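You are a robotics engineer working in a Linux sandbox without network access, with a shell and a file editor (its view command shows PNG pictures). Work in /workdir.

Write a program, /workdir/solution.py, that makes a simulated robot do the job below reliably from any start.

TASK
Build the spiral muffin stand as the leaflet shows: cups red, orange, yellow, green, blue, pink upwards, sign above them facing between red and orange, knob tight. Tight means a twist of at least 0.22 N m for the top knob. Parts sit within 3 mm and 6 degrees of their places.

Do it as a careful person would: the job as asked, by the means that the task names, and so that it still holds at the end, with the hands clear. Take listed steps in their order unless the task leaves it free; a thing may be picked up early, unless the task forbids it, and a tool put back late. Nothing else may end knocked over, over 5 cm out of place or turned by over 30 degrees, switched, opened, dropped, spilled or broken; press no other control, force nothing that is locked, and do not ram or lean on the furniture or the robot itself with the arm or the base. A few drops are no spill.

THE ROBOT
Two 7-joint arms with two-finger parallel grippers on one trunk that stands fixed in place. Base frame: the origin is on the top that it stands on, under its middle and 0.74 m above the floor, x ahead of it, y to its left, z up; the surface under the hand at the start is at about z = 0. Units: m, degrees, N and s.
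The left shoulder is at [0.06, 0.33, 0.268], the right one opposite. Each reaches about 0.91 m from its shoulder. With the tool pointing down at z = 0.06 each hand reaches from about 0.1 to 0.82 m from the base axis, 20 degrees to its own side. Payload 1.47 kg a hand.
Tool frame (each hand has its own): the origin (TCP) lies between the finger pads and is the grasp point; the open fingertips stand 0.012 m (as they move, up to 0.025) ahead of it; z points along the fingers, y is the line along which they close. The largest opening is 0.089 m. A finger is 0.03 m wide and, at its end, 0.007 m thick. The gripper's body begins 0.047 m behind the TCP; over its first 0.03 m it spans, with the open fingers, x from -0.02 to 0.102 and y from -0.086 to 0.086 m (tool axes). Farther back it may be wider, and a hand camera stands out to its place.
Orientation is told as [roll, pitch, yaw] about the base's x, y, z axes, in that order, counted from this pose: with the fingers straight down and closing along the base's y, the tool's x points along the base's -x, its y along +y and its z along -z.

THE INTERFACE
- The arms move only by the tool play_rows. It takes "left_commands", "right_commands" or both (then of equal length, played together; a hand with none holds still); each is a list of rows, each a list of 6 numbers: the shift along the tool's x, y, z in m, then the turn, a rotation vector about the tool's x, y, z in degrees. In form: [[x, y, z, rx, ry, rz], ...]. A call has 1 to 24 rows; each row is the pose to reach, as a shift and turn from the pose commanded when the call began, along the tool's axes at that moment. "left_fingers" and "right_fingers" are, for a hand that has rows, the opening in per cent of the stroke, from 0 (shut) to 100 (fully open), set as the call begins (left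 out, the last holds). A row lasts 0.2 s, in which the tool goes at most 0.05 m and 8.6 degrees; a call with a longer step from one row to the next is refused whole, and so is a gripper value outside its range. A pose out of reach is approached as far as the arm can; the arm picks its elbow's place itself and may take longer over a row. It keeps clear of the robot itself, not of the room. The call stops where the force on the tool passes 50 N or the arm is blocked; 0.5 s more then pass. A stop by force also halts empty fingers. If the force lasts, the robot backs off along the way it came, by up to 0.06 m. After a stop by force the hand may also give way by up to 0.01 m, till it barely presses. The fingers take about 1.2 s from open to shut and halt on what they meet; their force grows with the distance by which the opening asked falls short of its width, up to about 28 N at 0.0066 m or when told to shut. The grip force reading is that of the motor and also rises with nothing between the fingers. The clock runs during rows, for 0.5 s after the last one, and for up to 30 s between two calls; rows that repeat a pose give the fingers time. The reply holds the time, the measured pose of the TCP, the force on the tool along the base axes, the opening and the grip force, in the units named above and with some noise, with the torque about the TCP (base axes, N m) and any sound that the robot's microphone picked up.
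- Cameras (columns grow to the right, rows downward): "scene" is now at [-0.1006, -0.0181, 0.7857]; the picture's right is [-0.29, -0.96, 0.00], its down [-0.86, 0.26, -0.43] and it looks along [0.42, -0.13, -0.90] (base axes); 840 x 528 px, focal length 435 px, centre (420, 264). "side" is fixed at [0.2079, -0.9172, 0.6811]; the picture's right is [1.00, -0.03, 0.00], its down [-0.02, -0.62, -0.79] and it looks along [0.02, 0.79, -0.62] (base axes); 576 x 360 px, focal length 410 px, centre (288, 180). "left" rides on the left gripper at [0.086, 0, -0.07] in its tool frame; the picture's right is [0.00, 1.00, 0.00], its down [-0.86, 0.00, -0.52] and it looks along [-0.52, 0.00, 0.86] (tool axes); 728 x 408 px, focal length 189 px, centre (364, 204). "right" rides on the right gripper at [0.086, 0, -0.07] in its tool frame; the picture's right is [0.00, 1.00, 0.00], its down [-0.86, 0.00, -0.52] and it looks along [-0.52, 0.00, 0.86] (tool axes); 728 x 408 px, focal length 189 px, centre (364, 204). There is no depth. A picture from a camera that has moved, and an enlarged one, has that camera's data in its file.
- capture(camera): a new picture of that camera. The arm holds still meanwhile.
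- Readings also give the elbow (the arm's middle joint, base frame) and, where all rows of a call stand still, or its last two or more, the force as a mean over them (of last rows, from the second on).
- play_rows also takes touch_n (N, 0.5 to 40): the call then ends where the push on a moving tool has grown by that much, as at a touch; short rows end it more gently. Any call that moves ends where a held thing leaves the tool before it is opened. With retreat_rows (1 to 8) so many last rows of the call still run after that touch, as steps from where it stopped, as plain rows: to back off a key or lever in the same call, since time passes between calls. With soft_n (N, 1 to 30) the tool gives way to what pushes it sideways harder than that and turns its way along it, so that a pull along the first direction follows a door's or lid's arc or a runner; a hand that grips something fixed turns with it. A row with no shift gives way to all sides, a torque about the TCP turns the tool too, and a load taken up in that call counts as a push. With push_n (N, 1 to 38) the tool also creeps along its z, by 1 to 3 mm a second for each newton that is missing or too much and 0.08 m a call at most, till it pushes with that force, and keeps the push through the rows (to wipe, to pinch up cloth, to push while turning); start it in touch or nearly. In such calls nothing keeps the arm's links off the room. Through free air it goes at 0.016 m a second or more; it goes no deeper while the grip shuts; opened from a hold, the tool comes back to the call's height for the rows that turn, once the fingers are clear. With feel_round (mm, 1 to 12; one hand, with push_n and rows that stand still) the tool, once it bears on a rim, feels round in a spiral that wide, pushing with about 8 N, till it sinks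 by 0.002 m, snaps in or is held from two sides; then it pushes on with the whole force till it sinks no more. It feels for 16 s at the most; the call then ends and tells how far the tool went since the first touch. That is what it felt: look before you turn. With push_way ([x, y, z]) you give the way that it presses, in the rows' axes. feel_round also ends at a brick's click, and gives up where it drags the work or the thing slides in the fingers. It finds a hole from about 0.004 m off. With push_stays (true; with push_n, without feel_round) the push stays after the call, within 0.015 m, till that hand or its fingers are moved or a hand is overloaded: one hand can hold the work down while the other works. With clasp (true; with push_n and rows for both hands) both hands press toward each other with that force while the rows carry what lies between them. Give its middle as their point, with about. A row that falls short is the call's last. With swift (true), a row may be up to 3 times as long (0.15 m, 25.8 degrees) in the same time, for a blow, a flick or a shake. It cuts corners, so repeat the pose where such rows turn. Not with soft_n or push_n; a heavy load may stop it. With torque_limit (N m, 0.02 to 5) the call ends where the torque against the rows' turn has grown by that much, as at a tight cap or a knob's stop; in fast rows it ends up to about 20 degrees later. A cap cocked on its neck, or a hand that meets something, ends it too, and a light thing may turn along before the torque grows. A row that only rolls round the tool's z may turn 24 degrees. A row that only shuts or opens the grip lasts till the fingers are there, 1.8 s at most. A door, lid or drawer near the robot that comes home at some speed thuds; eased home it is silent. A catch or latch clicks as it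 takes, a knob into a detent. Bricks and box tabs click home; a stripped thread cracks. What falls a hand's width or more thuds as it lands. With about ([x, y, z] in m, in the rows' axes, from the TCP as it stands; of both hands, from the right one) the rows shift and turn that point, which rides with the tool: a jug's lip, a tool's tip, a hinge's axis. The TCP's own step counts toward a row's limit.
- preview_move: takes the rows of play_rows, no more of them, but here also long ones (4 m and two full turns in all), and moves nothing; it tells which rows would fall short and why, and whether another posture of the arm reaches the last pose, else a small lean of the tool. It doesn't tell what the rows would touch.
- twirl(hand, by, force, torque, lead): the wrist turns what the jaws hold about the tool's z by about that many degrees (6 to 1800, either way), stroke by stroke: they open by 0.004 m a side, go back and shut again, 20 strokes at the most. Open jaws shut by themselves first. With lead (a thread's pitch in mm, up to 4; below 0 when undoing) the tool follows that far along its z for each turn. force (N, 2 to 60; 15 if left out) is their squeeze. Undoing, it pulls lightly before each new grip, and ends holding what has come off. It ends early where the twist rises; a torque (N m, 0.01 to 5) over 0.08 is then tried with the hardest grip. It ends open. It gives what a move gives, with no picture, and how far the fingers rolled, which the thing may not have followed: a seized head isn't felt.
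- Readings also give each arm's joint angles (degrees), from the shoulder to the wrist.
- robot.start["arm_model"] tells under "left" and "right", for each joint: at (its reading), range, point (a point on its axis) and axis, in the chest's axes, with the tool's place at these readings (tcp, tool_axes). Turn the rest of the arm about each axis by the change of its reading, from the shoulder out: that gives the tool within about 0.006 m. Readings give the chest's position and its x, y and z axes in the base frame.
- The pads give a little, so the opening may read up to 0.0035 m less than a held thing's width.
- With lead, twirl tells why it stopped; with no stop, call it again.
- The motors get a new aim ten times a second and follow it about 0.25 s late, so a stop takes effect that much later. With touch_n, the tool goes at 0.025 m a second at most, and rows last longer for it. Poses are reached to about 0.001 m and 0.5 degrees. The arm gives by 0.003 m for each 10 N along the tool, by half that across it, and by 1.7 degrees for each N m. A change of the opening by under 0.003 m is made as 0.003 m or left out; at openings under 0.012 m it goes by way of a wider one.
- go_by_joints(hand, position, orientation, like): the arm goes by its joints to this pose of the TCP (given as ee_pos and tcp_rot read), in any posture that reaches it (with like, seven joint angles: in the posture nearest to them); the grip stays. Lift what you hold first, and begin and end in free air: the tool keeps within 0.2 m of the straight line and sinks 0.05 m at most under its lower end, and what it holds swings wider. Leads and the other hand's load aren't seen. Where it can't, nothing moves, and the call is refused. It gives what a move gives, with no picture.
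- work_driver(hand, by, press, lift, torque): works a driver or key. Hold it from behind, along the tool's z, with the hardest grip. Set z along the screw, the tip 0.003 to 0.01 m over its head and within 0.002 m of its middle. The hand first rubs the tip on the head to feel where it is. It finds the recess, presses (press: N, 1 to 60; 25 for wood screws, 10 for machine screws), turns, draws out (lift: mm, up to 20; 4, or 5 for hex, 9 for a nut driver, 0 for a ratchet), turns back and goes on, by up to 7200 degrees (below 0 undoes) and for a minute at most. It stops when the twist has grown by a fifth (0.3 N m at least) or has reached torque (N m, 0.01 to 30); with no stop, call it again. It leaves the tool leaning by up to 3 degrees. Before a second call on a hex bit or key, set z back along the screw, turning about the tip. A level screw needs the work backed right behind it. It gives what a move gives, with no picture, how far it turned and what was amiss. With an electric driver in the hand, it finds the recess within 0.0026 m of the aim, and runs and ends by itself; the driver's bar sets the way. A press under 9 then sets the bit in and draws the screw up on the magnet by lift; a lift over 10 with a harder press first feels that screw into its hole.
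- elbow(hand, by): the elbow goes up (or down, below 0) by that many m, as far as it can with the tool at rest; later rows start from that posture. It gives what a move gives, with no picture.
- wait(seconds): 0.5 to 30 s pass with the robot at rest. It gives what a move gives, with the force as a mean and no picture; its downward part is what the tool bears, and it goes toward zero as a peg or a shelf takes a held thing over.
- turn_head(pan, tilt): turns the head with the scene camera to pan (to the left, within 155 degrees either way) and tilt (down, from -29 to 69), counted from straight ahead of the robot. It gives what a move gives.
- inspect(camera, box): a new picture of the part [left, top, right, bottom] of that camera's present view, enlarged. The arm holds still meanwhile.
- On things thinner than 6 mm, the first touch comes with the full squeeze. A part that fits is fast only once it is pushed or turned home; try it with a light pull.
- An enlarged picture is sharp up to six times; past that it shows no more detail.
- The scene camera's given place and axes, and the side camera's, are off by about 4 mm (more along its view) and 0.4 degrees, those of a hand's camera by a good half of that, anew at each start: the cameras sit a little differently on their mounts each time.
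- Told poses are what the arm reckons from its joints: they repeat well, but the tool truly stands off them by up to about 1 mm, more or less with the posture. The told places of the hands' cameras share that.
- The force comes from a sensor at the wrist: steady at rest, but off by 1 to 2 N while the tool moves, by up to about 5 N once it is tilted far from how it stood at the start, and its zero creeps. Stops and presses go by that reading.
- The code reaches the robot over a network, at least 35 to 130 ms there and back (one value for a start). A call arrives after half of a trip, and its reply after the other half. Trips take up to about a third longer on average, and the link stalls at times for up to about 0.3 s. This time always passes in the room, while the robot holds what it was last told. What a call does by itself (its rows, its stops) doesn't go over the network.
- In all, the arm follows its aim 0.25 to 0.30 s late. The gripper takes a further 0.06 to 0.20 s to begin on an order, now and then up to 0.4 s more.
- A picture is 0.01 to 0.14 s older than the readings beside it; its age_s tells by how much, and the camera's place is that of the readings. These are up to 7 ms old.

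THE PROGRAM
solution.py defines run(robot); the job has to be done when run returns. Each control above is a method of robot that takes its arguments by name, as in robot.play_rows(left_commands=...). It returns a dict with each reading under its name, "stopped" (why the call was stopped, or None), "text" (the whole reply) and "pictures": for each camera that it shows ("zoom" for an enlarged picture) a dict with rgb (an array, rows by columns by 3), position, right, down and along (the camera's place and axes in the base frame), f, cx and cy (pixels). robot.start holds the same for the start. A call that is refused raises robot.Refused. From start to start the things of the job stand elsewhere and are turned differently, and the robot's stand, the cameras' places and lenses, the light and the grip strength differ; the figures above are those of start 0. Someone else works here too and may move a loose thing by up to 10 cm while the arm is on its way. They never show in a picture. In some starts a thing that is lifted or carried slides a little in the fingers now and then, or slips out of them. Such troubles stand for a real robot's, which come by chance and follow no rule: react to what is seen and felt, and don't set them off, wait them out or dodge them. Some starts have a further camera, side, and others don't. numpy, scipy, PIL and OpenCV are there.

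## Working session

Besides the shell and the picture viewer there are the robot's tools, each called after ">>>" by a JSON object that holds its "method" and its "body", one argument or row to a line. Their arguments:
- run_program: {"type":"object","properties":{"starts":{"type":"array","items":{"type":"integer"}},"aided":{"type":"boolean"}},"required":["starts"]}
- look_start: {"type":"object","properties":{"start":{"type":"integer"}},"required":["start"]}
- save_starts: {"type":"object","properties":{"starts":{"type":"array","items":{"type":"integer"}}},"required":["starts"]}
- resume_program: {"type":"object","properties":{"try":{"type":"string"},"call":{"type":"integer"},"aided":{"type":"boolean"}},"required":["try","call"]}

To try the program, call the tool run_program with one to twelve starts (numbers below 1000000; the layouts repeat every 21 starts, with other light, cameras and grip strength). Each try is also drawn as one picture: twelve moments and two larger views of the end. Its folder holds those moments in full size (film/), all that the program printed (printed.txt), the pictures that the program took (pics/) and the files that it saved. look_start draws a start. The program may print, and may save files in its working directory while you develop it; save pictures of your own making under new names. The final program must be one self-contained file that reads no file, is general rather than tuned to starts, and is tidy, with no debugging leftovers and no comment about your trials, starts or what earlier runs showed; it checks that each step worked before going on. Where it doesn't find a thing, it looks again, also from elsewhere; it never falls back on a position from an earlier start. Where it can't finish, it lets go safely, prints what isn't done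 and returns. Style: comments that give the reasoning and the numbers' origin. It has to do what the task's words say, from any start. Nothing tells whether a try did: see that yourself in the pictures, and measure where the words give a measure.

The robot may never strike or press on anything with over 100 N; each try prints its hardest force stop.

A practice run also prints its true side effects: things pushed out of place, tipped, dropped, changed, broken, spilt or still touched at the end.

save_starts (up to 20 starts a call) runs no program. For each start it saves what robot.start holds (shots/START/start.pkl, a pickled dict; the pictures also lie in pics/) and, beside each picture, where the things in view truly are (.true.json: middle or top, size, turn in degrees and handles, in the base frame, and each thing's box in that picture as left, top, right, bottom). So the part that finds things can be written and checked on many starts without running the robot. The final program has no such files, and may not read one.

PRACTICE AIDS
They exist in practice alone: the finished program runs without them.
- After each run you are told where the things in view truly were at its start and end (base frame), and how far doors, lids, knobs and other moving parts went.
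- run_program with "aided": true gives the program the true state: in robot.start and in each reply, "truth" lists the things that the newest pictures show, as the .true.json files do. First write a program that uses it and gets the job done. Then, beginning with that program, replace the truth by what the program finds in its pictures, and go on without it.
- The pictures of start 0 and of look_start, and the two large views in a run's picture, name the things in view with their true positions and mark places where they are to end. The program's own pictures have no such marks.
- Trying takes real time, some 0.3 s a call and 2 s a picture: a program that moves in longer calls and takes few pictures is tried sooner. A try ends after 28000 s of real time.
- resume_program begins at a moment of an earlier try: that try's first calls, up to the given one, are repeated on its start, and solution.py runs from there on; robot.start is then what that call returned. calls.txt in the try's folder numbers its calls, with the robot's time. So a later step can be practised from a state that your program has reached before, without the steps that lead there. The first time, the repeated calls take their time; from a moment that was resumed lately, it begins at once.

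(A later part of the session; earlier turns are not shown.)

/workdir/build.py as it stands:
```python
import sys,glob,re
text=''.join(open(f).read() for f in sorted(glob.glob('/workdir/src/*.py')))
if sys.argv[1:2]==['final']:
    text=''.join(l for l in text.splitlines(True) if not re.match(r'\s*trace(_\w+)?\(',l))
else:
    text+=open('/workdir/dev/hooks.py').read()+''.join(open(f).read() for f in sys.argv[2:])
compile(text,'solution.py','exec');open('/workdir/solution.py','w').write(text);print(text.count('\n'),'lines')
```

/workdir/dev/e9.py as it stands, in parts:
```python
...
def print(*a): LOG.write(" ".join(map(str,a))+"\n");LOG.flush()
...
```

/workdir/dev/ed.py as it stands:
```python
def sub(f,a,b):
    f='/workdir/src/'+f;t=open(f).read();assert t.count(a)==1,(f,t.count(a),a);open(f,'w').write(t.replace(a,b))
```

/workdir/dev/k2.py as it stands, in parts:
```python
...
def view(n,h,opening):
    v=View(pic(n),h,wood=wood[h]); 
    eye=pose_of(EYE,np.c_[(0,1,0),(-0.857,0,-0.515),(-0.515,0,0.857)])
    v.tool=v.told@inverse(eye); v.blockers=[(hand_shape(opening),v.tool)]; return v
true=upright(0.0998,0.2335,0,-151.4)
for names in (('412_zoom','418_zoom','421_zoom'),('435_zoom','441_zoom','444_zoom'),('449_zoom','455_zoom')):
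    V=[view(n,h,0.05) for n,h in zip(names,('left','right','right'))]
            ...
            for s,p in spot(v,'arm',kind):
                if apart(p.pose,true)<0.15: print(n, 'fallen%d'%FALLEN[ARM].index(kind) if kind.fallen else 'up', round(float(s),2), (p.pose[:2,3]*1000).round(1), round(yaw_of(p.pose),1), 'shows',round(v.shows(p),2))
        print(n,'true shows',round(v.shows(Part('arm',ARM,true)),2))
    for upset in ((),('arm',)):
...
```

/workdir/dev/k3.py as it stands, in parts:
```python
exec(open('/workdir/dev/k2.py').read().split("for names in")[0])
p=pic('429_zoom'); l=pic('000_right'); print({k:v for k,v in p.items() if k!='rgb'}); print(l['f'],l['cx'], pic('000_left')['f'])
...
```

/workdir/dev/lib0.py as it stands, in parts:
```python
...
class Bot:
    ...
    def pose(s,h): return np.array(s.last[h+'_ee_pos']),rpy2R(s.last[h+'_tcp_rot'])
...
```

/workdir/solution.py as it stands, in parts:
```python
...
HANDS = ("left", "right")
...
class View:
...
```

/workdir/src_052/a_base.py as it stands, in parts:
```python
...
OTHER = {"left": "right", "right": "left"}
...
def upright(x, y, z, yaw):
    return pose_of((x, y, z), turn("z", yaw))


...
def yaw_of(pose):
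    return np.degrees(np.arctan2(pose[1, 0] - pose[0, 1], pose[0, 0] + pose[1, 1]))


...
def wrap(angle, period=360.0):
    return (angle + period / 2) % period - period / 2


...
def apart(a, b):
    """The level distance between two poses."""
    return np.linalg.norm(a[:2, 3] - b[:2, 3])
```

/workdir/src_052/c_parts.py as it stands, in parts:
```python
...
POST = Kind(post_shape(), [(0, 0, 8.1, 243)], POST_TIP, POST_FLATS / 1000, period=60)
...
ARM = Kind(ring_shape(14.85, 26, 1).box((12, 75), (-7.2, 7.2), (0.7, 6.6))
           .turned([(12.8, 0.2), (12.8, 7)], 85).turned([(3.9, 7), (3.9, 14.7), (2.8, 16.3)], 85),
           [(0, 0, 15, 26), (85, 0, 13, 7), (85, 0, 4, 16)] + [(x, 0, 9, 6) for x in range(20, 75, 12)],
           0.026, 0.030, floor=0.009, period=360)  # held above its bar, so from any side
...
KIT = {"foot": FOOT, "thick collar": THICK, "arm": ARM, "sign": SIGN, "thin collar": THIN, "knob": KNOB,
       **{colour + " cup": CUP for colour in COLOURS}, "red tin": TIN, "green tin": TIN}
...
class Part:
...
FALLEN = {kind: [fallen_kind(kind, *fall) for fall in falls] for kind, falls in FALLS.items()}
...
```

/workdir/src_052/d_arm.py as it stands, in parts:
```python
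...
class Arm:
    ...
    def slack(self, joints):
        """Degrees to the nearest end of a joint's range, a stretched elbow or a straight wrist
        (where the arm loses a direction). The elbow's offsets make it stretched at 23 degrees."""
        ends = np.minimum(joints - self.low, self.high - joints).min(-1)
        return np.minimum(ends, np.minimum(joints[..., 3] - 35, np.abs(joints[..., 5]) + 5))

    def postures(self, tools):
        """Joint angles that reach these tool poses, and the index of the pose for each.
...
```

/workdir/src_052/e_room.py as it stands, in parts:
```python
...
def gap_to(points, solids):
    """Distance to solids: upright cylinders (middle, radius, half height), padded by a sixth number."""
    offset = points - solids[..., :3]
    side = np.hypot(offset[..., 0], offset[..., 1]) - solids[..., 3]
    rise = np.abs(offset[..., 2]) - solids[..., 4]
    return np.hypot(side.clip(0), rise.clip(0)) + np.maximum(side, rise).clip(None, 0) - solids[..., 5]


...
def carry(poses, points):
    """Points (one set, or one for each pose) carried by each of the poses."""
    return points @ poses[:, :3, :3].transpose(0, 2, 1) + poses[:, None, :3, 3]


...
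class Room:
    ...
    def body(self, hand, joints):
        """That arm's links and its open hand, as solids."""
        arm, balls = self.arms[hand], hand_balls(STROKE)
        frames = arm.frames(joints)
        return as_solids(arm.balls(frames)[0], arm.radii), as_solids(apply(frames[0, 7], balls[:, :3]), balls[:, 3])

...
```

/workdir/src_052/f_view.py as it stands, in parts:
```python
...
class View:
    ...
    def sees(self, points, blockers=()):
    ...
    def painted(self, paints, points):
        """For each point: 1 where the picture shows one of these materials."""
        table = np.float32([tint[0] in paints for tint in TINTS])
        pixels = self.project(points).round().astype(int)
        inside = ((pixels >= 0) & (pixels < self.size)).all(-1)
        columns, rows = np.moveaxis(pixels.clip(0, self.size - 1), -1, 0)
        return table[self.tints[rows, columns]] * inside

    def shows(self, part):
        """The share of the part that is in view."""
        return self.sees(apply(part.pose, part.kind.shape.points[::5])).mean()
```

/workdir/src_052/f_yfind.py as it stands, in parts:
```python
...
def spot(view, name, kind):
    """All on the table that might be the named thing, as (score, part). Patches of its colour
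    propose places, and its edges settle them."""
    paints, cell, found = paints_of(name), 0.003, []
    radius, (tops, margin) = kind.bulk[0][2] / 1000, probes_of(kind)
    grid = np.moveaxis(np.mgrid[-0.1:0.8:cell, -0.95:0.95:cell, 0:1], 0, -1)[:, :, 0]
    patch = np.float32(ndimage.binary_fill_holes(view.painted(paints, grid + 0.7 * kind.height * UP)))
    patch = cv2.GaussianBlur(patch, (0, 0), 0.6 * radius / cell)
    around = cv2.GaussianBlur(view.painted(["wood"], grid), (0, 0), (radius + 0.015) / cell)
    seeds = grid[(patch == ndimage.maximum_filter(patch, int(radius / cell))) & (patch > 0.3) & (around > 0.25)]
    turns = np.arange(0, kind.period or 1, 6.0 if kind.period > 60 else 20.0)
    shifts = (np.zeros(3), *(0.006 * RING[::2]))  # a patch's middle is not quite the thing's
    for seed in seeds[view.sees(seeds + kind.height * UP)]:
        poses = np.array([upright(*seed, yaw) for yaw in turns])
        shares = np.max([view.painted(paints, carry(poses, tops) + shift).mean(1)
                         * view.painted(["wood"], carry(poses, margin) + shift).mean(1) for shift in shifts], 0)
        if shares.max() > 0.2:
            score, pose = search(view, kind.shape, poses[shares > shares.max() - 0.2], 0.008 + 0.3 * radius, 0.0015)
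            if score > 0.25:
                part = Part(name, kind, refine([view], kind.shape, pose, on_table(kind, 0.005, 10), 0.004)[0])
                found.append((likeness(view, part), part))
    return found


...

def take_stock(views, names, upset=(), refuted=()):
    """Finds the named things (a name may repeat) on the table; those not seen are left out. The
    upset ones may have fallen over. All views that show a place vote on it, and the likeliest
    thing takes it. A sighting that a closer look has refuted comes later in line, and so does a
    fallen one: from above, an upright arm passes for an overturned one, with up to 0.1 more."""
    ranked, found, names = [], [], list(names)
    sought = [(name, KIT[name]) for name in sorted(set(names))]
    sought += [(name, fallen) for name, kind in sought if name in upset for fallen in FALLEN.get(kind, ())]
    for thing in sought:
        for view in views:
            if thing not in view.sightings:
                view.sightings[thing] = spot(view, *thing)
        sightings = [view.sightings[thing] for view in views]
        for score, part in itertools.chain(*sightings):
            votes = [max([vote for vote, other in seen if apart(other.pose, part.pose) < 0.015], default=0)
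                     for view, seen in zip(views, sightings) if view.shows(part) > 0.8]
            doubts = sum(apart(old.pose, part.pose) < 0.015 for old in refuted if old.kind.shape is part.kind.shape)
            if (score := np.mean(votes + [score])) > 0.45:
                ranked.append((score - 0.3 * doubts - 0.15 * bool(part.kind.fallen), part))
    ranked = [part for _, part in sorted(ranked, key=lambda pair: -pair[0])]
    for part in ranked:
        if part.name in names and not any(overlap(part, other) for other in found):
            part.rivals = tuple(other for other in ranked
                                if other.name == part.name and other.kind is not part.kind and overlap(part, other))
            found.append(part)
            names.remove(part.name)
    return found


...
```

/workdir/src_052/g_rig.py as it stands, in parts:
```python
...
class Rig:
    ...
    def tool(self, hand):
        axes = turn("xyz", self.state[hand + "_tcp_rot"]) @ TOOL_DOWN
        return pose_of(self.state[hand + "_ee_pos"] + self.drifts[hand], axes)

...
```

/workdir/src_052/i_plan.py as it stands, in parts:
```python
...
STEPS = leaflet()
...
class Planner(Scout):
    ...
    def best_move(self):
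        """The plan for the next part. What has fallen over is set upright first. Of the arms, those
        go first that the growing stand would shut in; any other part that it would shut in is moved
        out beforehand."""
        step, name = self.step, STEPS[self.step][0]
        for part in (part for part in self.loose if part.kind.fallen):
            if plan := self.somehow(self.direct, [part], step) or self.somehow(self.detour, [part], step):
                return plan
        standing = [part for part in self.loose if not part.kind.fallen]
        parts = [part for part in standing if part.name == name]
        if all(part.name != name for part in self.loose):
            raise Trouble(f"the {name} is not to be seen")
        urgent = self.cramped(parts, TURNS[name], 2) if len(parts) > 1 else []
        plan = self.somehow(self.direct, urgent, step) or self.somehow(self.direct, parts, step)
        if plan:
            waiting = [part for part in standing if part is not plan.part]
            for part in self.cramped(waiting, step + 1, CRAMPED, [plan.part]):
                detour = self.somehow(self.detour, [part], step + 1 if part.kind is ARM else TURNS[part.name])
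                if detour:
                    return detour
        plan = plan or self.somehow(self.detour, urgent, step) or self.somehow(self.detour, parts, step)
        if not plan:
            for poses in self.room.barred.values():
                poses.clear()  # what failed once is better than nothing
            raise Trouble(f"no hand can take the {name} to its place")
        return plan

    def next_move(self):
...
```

```bash
cd /workdir; sed -n 60,124p src/d_arm.py | grep -n -A12 "def " | head -70; grep -n -A14 "def body\|def __init__" src/e_room.py | head -60; ls runs/048_start75/state*
```

```text
4:    def balls(self, frames):
5-        own = frames[:, self.links]
6-        return (own[..., :3, :3] @ self.centres[..., None])[..., 0] + own[..., :3, 3]
7-
8:    def apart(self, one, other):
9-        """How far the links lie apart in two postures."""
10-        return np.linalg.norm(np.subtract(*self.balls(self.frames(np.array([one, other])))), axis=1).max()
11-
12:    def slack(self, joints):
13-        """Degrees to the nearest end of a joint's range, a stretched elbow or a straight wrist
14-        (where the arm loses a direction). The elbow's offsets make it stretched at 23 degrees."""
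15-        ends = np.minimum(joints - self.low, self.high - joints).min(-1)
16-        return np.minimum(ends, np.minimum(joints[..., 3] - 35, np.abs(joints[..., 5]) + 5))
17-
18:    def postures(self, tools):
19-        """Joint angles that reach these tool poses, and the index of the pose for each.
20-
21-        The spare joint is taken to be the last one. Its angle fixes the wrist point, whose
22-        distance from the shoulder fixes the elbow's angle; the arm then swivels about the line
23-        between them until the forearm is square to the wrist's axis (two ways)."""
24-        index, last, way = (grid.ravel() for grid in np.meshgrid(
25-            np.arange(len(tools)), np.arange(-165, 166, 5.0), (-1, 1), indexing="ij"))
26-        flange = tools[index, :3, :3] @ self.tool.T
27-        wrist = flange @ turns_about(self.axes[6], -last)
28-        line = tools[index, :3, 3] - flange @ self.offsets[6] - wrist @ self.offsets[5] - self.shoulder
29-        upper, fore = self.offsets[:3].sum(0), self.offsets[3:5].sum(0)
30-        cosine = ((line ** 2).sum(1) - upper @ upper - fore @ fore) / (2 * np.hypot(*upper[::2]) * np.hypot(*fore[::2]))
--
53:    def follow(self, joints, tools):
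54-        """The joint angles after rows to these nearby poses: the arm takes the least joint motion.
55-        A pose that is missed by 2 mm or more gives angles out of every range."""
56-        for _ in range(4):
57-            frames = self.frames(joints)
58-            axes = (frames[:, :7, :3, :3] @ self.axes[..., None])[..., 0]
59-            levers = frames[:, 7:, :3, 3] - frames[:, :7, :3, 3]
60-            rates = np.concatenate([np.cross(axes, levers), axes], 2)
61-            twist = Rotation.from_matrix(tools[:, :3, :3] @ frames[:, 7, :3, :3].transpose(0, 2, 1))
62-            miss = np.c_[tools[:, :3, 3] - frames[:, 7, :3, 3], twist.as_rotvec()]
63-            step = rates @ np.linalg.solve(rates.transpose(0, 2, 1) @ rates + 1e-5 * np.eye(6), miss[..., None])
64-            joints = joints + np.degrees(step[..., 0]).clip(-20, 20)
65-        return np.where(np.abs(miss).max(1, keepdims=True) < 0.002, joints, 360.0)
58:    def __init__(self, rig):
59-        self.rig, self.arms = rig, rig.arms
60-        self.parts = []  # all that is known to stand on the table or on the stand
61-        self.rests = {hand: rig.joints(hand) for hand in HANDS}  # each arm's posture while the other moves
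62-        self.barred = {hand: [] for hand in HANDS}  # tool poses that the robot turned out not to reach
63-        self.random = np.random.default_rng(0)
64-        plinths = [(*arm.shoulder[:2], 0.006, 0.063, 0.006, 0) for arm in self.arms.values()]
65-        sockets = [(arm.shoulder[0] - 0.065, arm.shoulder[1], 0.03, 0.03, 0.03, 0) for arm in self.arms.values()]
66-        self.trunk = np.r_[TRUNK, plinths, sockets]
67-        self.set_clutter(np.zeros(CELLS[:2]))
68-
69-    def now(self):
70-        """The room with the arms where they stand, in place of where they rest."""
71-        room = copy.copy(self)
72-        room.rests = {hand: self.rig.joints(hand) for hand in HANDS}
--
88:    def body(self, hand, joints):
89-        """That arm's links and its open hand, as solids."""
90-        arm, balls = self.arms[hand], hand_balls(STROKE)
91-        frames = arm.frames(joints)
92-        return as_solids(arm.balls(frames)[0], arm.radii), as_solids(apply(frames[0, 7], balls[:, :3]), balls[:, 3])
93-
94-    def others(self, hand):
95-        """The robot without that arm. Aloft, where the arms only swing, the robot keeps 12 mm further off."""
96-        solids = np.r_[self.trunk, np.concatenate(self.body(OTHER[hand], self.rests[OTHER[hand]])) + SHY]
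97-        solids[solids[:, 2] > 0.38, 5] += 0.012
98-        return solids
99-
100-    def hand_gaps(self, hand, tools, opening, load, spared=(), rise=0.0):
101-        """Gaps of the hand and its load (points in the tool frame) to the room and to the rest of
102-        the robot, on the whole way straight up by rise."""
runs/048_start75/state067.pkl
runs/048_start75/state112.pkl
runs/048_start75/state160.pkl
runs/048_start75/state209.pkl
runs/048_start75/state253.pkl
runs/048_start75/state299.pkl
runs/048_start75/state342.pkl
runs/048_start75/state386.pkl
runs/048_start75/state412.pkl
runs/048_start75/state458.pkl
runs/048_start75/state497.pkl
runs/048_start75/state539.pkl
runs/048_start75/state577.pkl
runs/048_start75/state614.pkl
runs/048_start75/state657.pkl
runs/048_start75/state709.pkl
runs/048_start75/state751.pkl
runs/048_start75/state786.pkl
```

```bash
cd /workdir; cat > dev/k4.py <<'EOF'
exec(open('/workdir/dev/k2.py').read().split("for names in")[0])
import pickle
class R: start=pickle.load(open('/workdir/runs/048_start75/start.pkl','rb'))
rig=Rig(R()); room=Room(rig)
foot=upright(0.146,0.014,0,-90)
stand=[Part('post',POST,foot)]+[Part(n,KIT[n],foot@pl) for n,pl in STEPS[:6]]
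rests={'left':np.array([-90.,-20,0,55,0,145,0]),'right':np.array([-90.,-20,0,55,0,145,0])}
D75=pickle.load(open('/workdir/runs/048_start75/state386.pkl','rb')); rests=D75['rests']; print(rests)
def full(n,h,opening=0.046):
    v=view(n,h,opening); q,i=rig.arms[h].postures(v.tool[None]); q=q[np.argsort(-rig.arms[h].slack(q))[0]]
    balls=np.concatenate([room.trunk,room.body(h,q)[0],*room.body(OTHER[h],rests[OTHER[h]])]); v.balls=balls[gap_to(v.pose[:3,3],balls)>0.02]
    v.blockers+=[(p.kind.shape,p.pose) for p in stand]; return v
for names in (('412_zoom','418_zoom','421_zoom'),('435_zoom','441_zoom','444_zoom'),('449_zoom','455_zoom')):
    V=[full(n,h) for n,h in zip(names,('left','right','right'))]
    for n,v in zip(names,V):
        for kind in (ARM,*FALLEN[ARM]):
            for s,p in spot(v,'arm',kind):
                if apart(p.pose,true)<0.15 and s>0.25: print(n, 'fallen%d'%FALLEN[ARM].index(kind) if kind.fallen else 'up', round(float(s),2), (p.pose[:2,3]*1000).round(1), round(yaw_of(p.pose),1), 'shows',round(v.shows(p),2))
        print(n,'true shows',round(v.shows(Part('arm',ARM,true)),2))
    for k in (2,3):
      for upset in ((),('arm',)):
        print('  stock',k,upset,[(bool(p.kind.fallen),(p.pose[:2,3]*1000).round(1),round(yaw_of(p.pose),1)) for p in take_stock(V[:k],['arm'],upset)])
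EOF
python dev/k4.py
```

```text
{'left': array([ 15., -20.,   0.,  55.,   0., 145.,   0.]), 'right': array([ 15., -20.,   0.,  55.,   0., 145.,   0.])}
412_zoom up 0.65 [104.  236.4] -151.3 shows 0.96
412_zoom fallen1 0.4 [100.7 235.7] -62.5 shows 0.89
412_zoom fallen2 0.29 [ 42.3 202.2] -155.2 shows 0.99
412_zoom fallen2 0.61 [107.3 236.5] 29.8 shows 0.95
412_zoom true shows 0.91
418_zoom up 0.44 [ 99.3 230.1] -83.1 shows 0.52
418_zoom fallen0 0.31 [ 37.3 172. ] -53.0 shows 0.77
418_zoom fallen0 0.25 [102.1 226.7] -167.0 shows 0.53
418_zoom fallen2 0.43 [ 36.4 171.5] -142.7 shows 0.88
418_zoom fallen2 0.43 [100.  228.4] 98.4 shows 0.59
418_zoom true shows 0.93
421_zoom up 0.68 [ 99.7 230.1] -151.6 shows 0.88
421_zoom fallen0 0.37 [101.9 228.5] 131.3 shows 0.91
421_zoom fallen1 0.3 [ 98.7 234.1] -30.1 shows 0.65
421_zoom fallen1 0.49 [100.6 229.2] -66.0 shows 0.94
421_zoom fallen2 0.42 [100.9 228.2] 65.7 shows 0.66
421_zoom true shows 0.91
  stock 2 () [(False, array([104. , 236.4]), np.float64(-151.3))]
  stock 2 ('arm',) [(False, array([104. , 236.4]), np.float64(-151.3))]
  stock 3 () [(False, array([ 99.7, 230.1]), np.float64(-151.6))]
  stock 3 ('arm',) [(False, array([ 99.7, 230.1]), np.float64(-151.6))]
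435_zoom up 0.66 [104.2 236.7] -151.2 shows 0.96
435_zoom fallen1 0.43 [101.4 235.9] -62.3 shows 0.89
435_zoom fallen2 0.61 [107.3 237. ] 30.3 shows 0.95
435_zoom true shows 0.9
441_zoom up 0.47 [ 99.3 230.4] -82.8 shows 0.54
441_zoom true shows 0.92
444_zoom up 0.68 [ 99.8 230. ] -151.6 shows 0.88
444_zoom fallen1 0.3 [ 84.5 247. ] -44.2 shows 0.91
444_zoom fallen1 0.45 [ 97.7 229.3] -65.7 shows 0.94
444_zoom fallen2 0.38 [100.9 228.3] 65.8 shows 0.66
444_zoom true shows 0.91
  stock 2 () [(False, array([104.2, 236.7]), np.float64(-151.2))]
  stock 2 ('arm',) [(False, array([104.2, 236.7]), np.float64(-151.2))]
  stock 3 () [(False, array([ 99.8, 230. ]), np.float64(-151.6))]
  stock 3 ('arm',) [(False, array([ 99.8, 230. ]), np.float64(-151.6))]
449_zoom up 0.66 [103.8 236.6] -151.1 shows 0.97
449_zoom fallen1 0.4 [100.5 235.7] -62.3 shows 0.89
449_zoom fallen2 0.29 [ 42.4 202.2] -155.1 shows 1.0
449_zoom fallen2 0.61 [107.6 236.8] 29.8 shows 0.95
449_zoom true shows 0.91
455_zoom up 0.46 [ 99.4 230.6] -83.3 shows 0.54
455_zoom fallen1 0.26 [ 99.3 232.1] 5.3 shows 0.5
455_zoom fallen2 0.41 [100.1 229. ] 98.8 shows 0.58
455_zoom true shows 0.93
  stock 2 () [(False, array([103.8, 236.6]), np.float64(-151.1))]
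  stock 2 ('arm',) [(False, array([103.8, 236.6]), np.float64(-151.1))]
  stock 3 () [(False, array([103.8, 236.6]), np.float64(-151.1))]
  stock 3 ('arm',) [(False, array([103.8, 236.6]), np.float64(-151.1))]
```

```bash
cd /workdir; grep -n "^def wrap" -A4 src/a_base.py; grep -n "^def carry" -A5 src/*.py; sed -n 1,52p src/c_parts.py | grep -n "Shape(\|period"; grep -n "period" src/b_shape.py src/c_parts.py; python - <<'EOF'
exec(open('/workdir/dev/ed.py').read())
sub('f_yfind.py','''        shares = np.max([view.painted(paints, carry(poses, tops) + shift).mean(1)
                         * view.painted(["wood"], carry(poses, margin) + shift).mean(1) for shift in shifts], 0)
''','''        probes = carry(poses, tops)
        seen = view.sees(probes.reshape(-1, 3)).reshape(len(poses), -1)  # what stands in front may have its colour
        shares = np.max([(view.painted(paints, probes + shift) * seen).mean(1)
                         * view.painted(["wood"], carry(poses, margin) + shift).mean(1) for shift in shifts], 0)
''')
sub('f_yfind.py','''def take_stock(views''','''def agreement(one, other):
    """1 if two sightings tell the same, within the 15 mm and 20 degrees that a far view is good for;
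    a half if they differ just in the way that a long thing points."""
    if one.kind.shape is not other.kind.shape or apart(one.pose, other.pose) > 0.015:
        return 0
    turned = one.kind.period > 60 and abs(wrap(yaw_of(one.pose) - yaw_of(other.pose), one.kind.period)) > 20
    return 0.5 if turned else 1


def take_stock(views''')
sub('f_yfind.py','''            votes = [max([vote for vote, other in seen if apart(other.pose, part.pose) < 0.015], default=0)
''','''            votes = [max([vote * agreement(part, other) for vote, other in seen], default=0)
''')
sub('f_yfind.py','''            doubts = sum(apart(old.pose, part.pose) < 0.015 for old in refuted if old.kind.shape is part.kind.shape)
''','''            doubts = sum(agreement(part, old) == 1 for old in refuted)
''')
sub('i_plan.py','''                poses.clear()  # what failed once is better than nothing
''','''                poses.clear()  # what failed once is better than nothing
            # It may also lie in another way than it was seen from afar.
            self.refuted += [copy.copy(part) for part in self.loose if part.name == name and part.rivals]
''')
EOF
python build.py final; python dev/k4.py
```

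```text
74:def wrap(angle, period=360.0):
75-    return (angle + period / 2) % period - period / 2
76-
77-
78-def heading(angle):
src/e_room.py:38:def carry(poses, points):
src/e_room.py-39-    """Points (one set, or one for each pose) carried by each of the poses."""
src/e_room.py-40-    return points @ poses[:, :3, :3].transpose(0, 2, 1) + poses[:, None, :3, 3]
src/e_room.py-41-
src/e_room.py-42-
src/e_room.py-43-def backed(tools, back):
21:    period: float = 0.0  # the turn after which it looks the same; 0 if it is round
30:    return Shape().turned(profile).outline(hexagon(HOLE_FLATS, height, hole_yaw))
34:    shape = Shape().prism(hexagon(POST_FLATS, 22), hexagon(POST_FLATS, 223))
39:POST = Kind(post_shape(), [(0, 0, 8.1, 243)], POST_TIP, POST_FLATS / 1000, period=60)
40:FOOT = Kind(Shape(6).turned([(82, 0), (82, 13)]),
42:THICK = Kind(ring_shape(17.85, 18, 0.9), [(0, 0, 18, 18)], 0.018, 0.036, period=60)
43:THIN = Kind(ring_shape(14.9, 8, 1), [(0, 0, 15, 8)], 0.008, 0.030, period=60)
47:           0.026, 0.030, floor=0.009, period=360)  # held above its bar, so from any side
48:ARM_END = Kind(ARM.shape, ARM.bulk, 0.007, 0.026, floor=0.0015, period=360, middle=PEG_OUT)  # held by its disc
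51:            0.026, 0.0325, floor=0.009, period=360, middle=0.00125)
52:CUP = Kind(Shape().turned([(13, 0), (13, 10)]).turned([(25.3, 10.9), (28.9, 28)]).circle(27.3, 28),
src/c_parts.py:21:    period: float = 0.0  # the turn after which it looks the same; 0 if it is round
src/c_parts.py:39:POST = Kind(post_shape(), [(0, 0, 8.1, 243)], POST_TIP, POST_FLATS / 1000, period=60)
src/c_parts.py:42:THICK = Kind(ring_shape(17.85, 18, 0.9), [(0, 0, 18, 18)], 0.018, 0.036, period=60)
src/c_parts.py:43:THIN = Kind(ring_shape(14.9, 8, 1), [(0, 0, 15, 8)], 0.008, 0.030, period=60)
src/c_parts.py:47:           0.026, 0.030, floor=0.009, period=360)  # held above its bar, so from any side
src/c_parts.py:48:ARM_END = Kind(ARM.shape, ARM.bulk, 0.007, 0.026, floor=0.0015, period=360, middle=PEG_OUT)  # held by its disc
src/c_parts.py:51:            0.026, 0.0325, floor=0.009, period=360, middle=0.00125)
src/c_parts.py:110:    return Kind(shape, bulk, shape.points[:, 2].max(), kind.width, period=0 if lean == 180 else 360,
2225 lines
{'left': array([ 15., -20.,   0.,  55.,   0., 145.,   0.]), 'right': array([ 15., -20.,   0.,  55.,   0., 145.,   0.])}
412_zoom up 0.65 [104.  236.4] -151.3 shows 0.96
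412_zoom fallen1 0.4 [100.7 235.7] -62.5 shows 0.89
412_zoom fallen2 0.29 [ 42.3 202.2] -155.2 shows 0.99
412_zoom fallen2 0.61 [107.3 236.5] 29.8 shows 0.95
412_zoom true shows 0.91
418_zoom up 0.7 [ 99.4 230.3] -151.4 shows 0.91
418_zoom fallen0 0.31 [ 37.3 172. ] -53.0 shows 0.77
418_zoom fallen0 0.25 [102.1 226.7] -167.0 shows 0.53
418_zoom fallen1 0.6 [100.  229.3] -65.8 shows 0.92
418_zoom fallen2 0.43 [ 36.4 171.5] -142.7 shows 0.88
418_zoom fallen2 0.43 [100.  228.4] 98.4 shows 0.59
418_zoom true shows 0.93
421_zoom up 0.68 [ 99.7 230.1] -151.6 shows 0.88
421_zoom fallen0 0.37 [101.9 228.5] 131.3 shows 0.91
421_zoom fallen1 0.37 [ 95.7 238.3] -53.7 shows 0.9
421_zoom fallen1 0.49 [100.6 229.2] -66.0 shows 0.94
421_zoom fallen2 0.25 [ 84.3 249.5] 52.3 shows 0.93
421_zoom fallen2 0.49 [101.7 229. ] 34.5 shows 0.94
421_zoom true shows 0.91
  stock 2 () [(False, array([ 99.4, 230.3]), np.float64(-151.4))]
  stock 2 ('arm',) [(False, array([ 99.4, 230.3]), np.float64(-151.4))]
  stock 3 () [(False, array([ 99.4, 230.3]), np.float64(-151.4))]
  stock 3 ('arm',) [(False, array([ 99.4, 230.3]), np.float64(-151.4))]
435_zoom up 0.66 [104.2 236.7] -151.2 shows 0.96
435_zoom fallen1 0.43 [101.4 235.9] -62.3 shows 0.89
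435_zoom fallen2 0.61 [107.3 237. ] 30.3 shows 0.95
435_zoom true shows 0.9
441_zoom up 0.7 [ 99.4 230.5] -151.3 shows 0.91
441_zoom true shows 0.92
444_zoom up 0.68 [ 99.8 230. ] -151.6 shows 0.88
444_zoom fallen0 0.34 [102.6 227.9] 130.8 shows 0.91
444_zoom fallen1 0.38 [ 95.1 238.6] -53.1 shows 0.9
444_zoom fallen1 0.45 [ 97.7 229.3] -65.7 shows 0.94
444_zoom fallen2 0.45 [101.7 228.9] 34.6 shows 0.94
444_zoom true shows 0.91
  stock 2 () [(False, array([ 99.4, 230.5]), np.float64(-151.3))]
  stock 2 ('arm',) [(False, array([ 99.4, 230.5]), np.float64(-151.3))]
  stock 3 () [(False, array([ 99.4, 230.5]), np.float64(-151.3))]
  stock 3 ('arm',) [(False, array([ 99.4, 230.5]), np.float64(-151.3))]
449_zoom up 0.66 [103.8 236.6] -151.1 shows 0.97
449_zoom fallen1 0.4 [100.5 235.7] -62.3 shows 0.89
449_zoom fallen2 0.29 [ 42.4 202.2] -155.1 shows 1.0
449_zoom fallen2 0.61 [107.6 236.8] 29.8 shows 0.95
449_zoom true shows 0.91
455_zoom up 0.69 [ 99.4 230.8] -151.4 shows 0.91
455_zoom fallen1 0.61 [100.  229.8] -65.8 shows 0.92
455_zoom fallen2 0.41 [100.1 229. ] 98.8 shows 0.58
455_zoom true shows 0.93
  stock 2 () [(False, array([ 99.4, 230.8]), np.float64(-151.4))]
  stock 2 ('arm',) [(False, array([ 99.4, 230.8]), np.float64(-151.4))]
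  stock 3 () [(False, array([ 99.4, 230.8]), np.float64(-151.4))]
  stock 3 ('arm',) [(False, array([ 99.4, 230.8]), np.float64(-151.4))]
```

```bash
cd /workdir; cat > dev/k5.py <<'EOF'
import runpy, json, sys, glob, time, pickle, numpy as np
from PIL import Image
class R: start=pickle.load(open('/workdir/runs/048_start75/start.pkl','rb'))
def pic(f):
    j=json.load(open(f+'.json')); j={k:(np.array(v) if isinstance(v,list) else v) for k,v in j.items()}; j['rgb']=np.array(Image.open(f+'.png').convert('RGB')); return j
def work(G,D):
    g=type('g',(),G); View=G['View']; rig=G['Rig'](R()); room=G['Room'](rig); HANDS=G['HANDS']
    wood={h:View(pic(D+'000_'+h),h).wood for h in HANDS+('scene',)}
    def view(f,h):
        v=View(pic(f),h,wood=wood[h])
        if h in HANDS:
            eye=G['pose_of'](G['EYE'],np.c_[(0,1,0),(-0.857,0,-0.515),(-0.515,0,0.857)]); v.tool=v.told@G['inverse'](eye); v.blockers=[(G['hand_shape'](0.089),v.tool)]
        cols=[room.body(k,np.array([0.,-20,0,55,0,145,0]))[0][rig.arms[k].links==0] for k in HANDS]
        b=np.concatenate([room.trunk,*cols]); v.balls=b[G['gap_to'](v.pose[:3,3],b)>0.02]; return v
    files=sorted(f[:-5] for f in glob.glob(D+'*.json'))
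    wide=[view(next(f for f in files if f.endswith(h) and '000_' not in f),h) for h in HANDS+('scene',)]
    big=G['take_stock'](wide,['foot','red tin','green tin'])
    foot=[p for p in big if p.name=='foot']
    z=[f for f in files if f.endswith('zoom') and abs(json.load(open(f+'.json'))['position'][2]-0.52)<0.004][:2]
    V=[view(f,h) for f,h in zip(z,('left','right'))]
    for v in V: v.blockers+=[(G['POST'].shape,p.pose) for p in foot]
    t=time.time(); found=G['take_stock'](V,[n for n,_ in G['STEPS']])
    return [(p.name,p.pose[:2,3],G['yaw_of'](p.pose)%(p.kind.period or 1)) for p in big+found], time.time()-t
old,new=runpy.run_path('/workdir/solution_052.py'),runpy.run_path('/workdir/solution.py')
for D in sorted(glob.glob('/workdir/runs/%s_*/pics/'%sys.argv[1])):
    (a,ta),(b,tb)=work(old,D),work(new,D)
    same=lambda p,q:p[0]==q[0] and np.linalg.norm(p[1]-q[1])<0.008 and (p[0] not in('arm','sign') or abs((p[2]-q[2]+180)%360-180)<6)
    print(D.split('/')[3],len(a),len(b),'%.1f %.1f s'%(ta,tb),'only old',[(p[0],(p[1]*1000).round(),round(p[2])) for p in a if not any(same(p,q) for q in b)],'only new',[(p[0],(p[1]*1000).round(),round(p[2])) for p in b if not any(same(p,q) for q in a)],flush=True)
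EOF
export OMP_NUM_THREADS=1; (timeout 500 python dev/k5.py 052 > /tmp/a.txt 2>&1 &) ; timeout 500 python dev/k5.py 044 > /tmp/b.txt 2>&1; sleep 8; cat /tmp/a.txt /tmp/b.txt
```

```text
052_start300 19 19 5.0 5.4 s only old [] only new []
052_start301 19 19 4.7 4.9 s only old [] only new []
052_start302 19 19 6.4 6.6 s only old [] only new []
052_start303 19 19 9.1 9.4 s only old [] only new []
052_start304 18 18 4.6 4.6 s only old [] only new []
052_start305 19 19 4.5 4.8 s only old [] only new []
052_start306 18 18 4.1 4.1 s only old [] only new []
052_start307 19 19 3.3 3.6 s only old [] only new []
052_start308 19 19 4.6 4.7 s only old [] only new []
052_start309 19 19 3.0 3.2 s only old [] only new []
052_start310 19 19 7.3 7.9 s only old [] only new []
044_start209 19 19 8.6 8.8 s only old [] only new []
044_start212 19 19 5.0 5.6 s only old [] only new []
044_start213 19 19 7.0 6.8 s only old [] only new []
044_start216 19 19 4.0 4.4 s only old [] only new []
044_start217 19 19 5.3 5.8 s only old [] only new []
044_start218 19 19 5.7 5.8 s only old [] only new []
044_start220 18 18 4.0 3.8 s only old [] only new []
044_start222 19 19 3.0 3.3 s only old [] only new []
044_start226 18 18 4.6 4.8 s only old [] only new []
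044_start228 19 19 3.3 3.7 s only old [] only new []
044_start230 19 19 4.1 4.1 s only old [] only new []
044_start231 19 19 3.6 3.8 s only old [] only new []
```

```bash
cd /workdir; python build.py final; awk 'length>120 {print FILENAME": "FNR": "length}' solution.py; cp solution.py solution_053.py; cp -r src src_053; tail -1 /tmp/a.txt; pkill -f k5.py
```

```text
2225 lines
052_start50 19 19 6.5 6.2 s only old [] only new []
```

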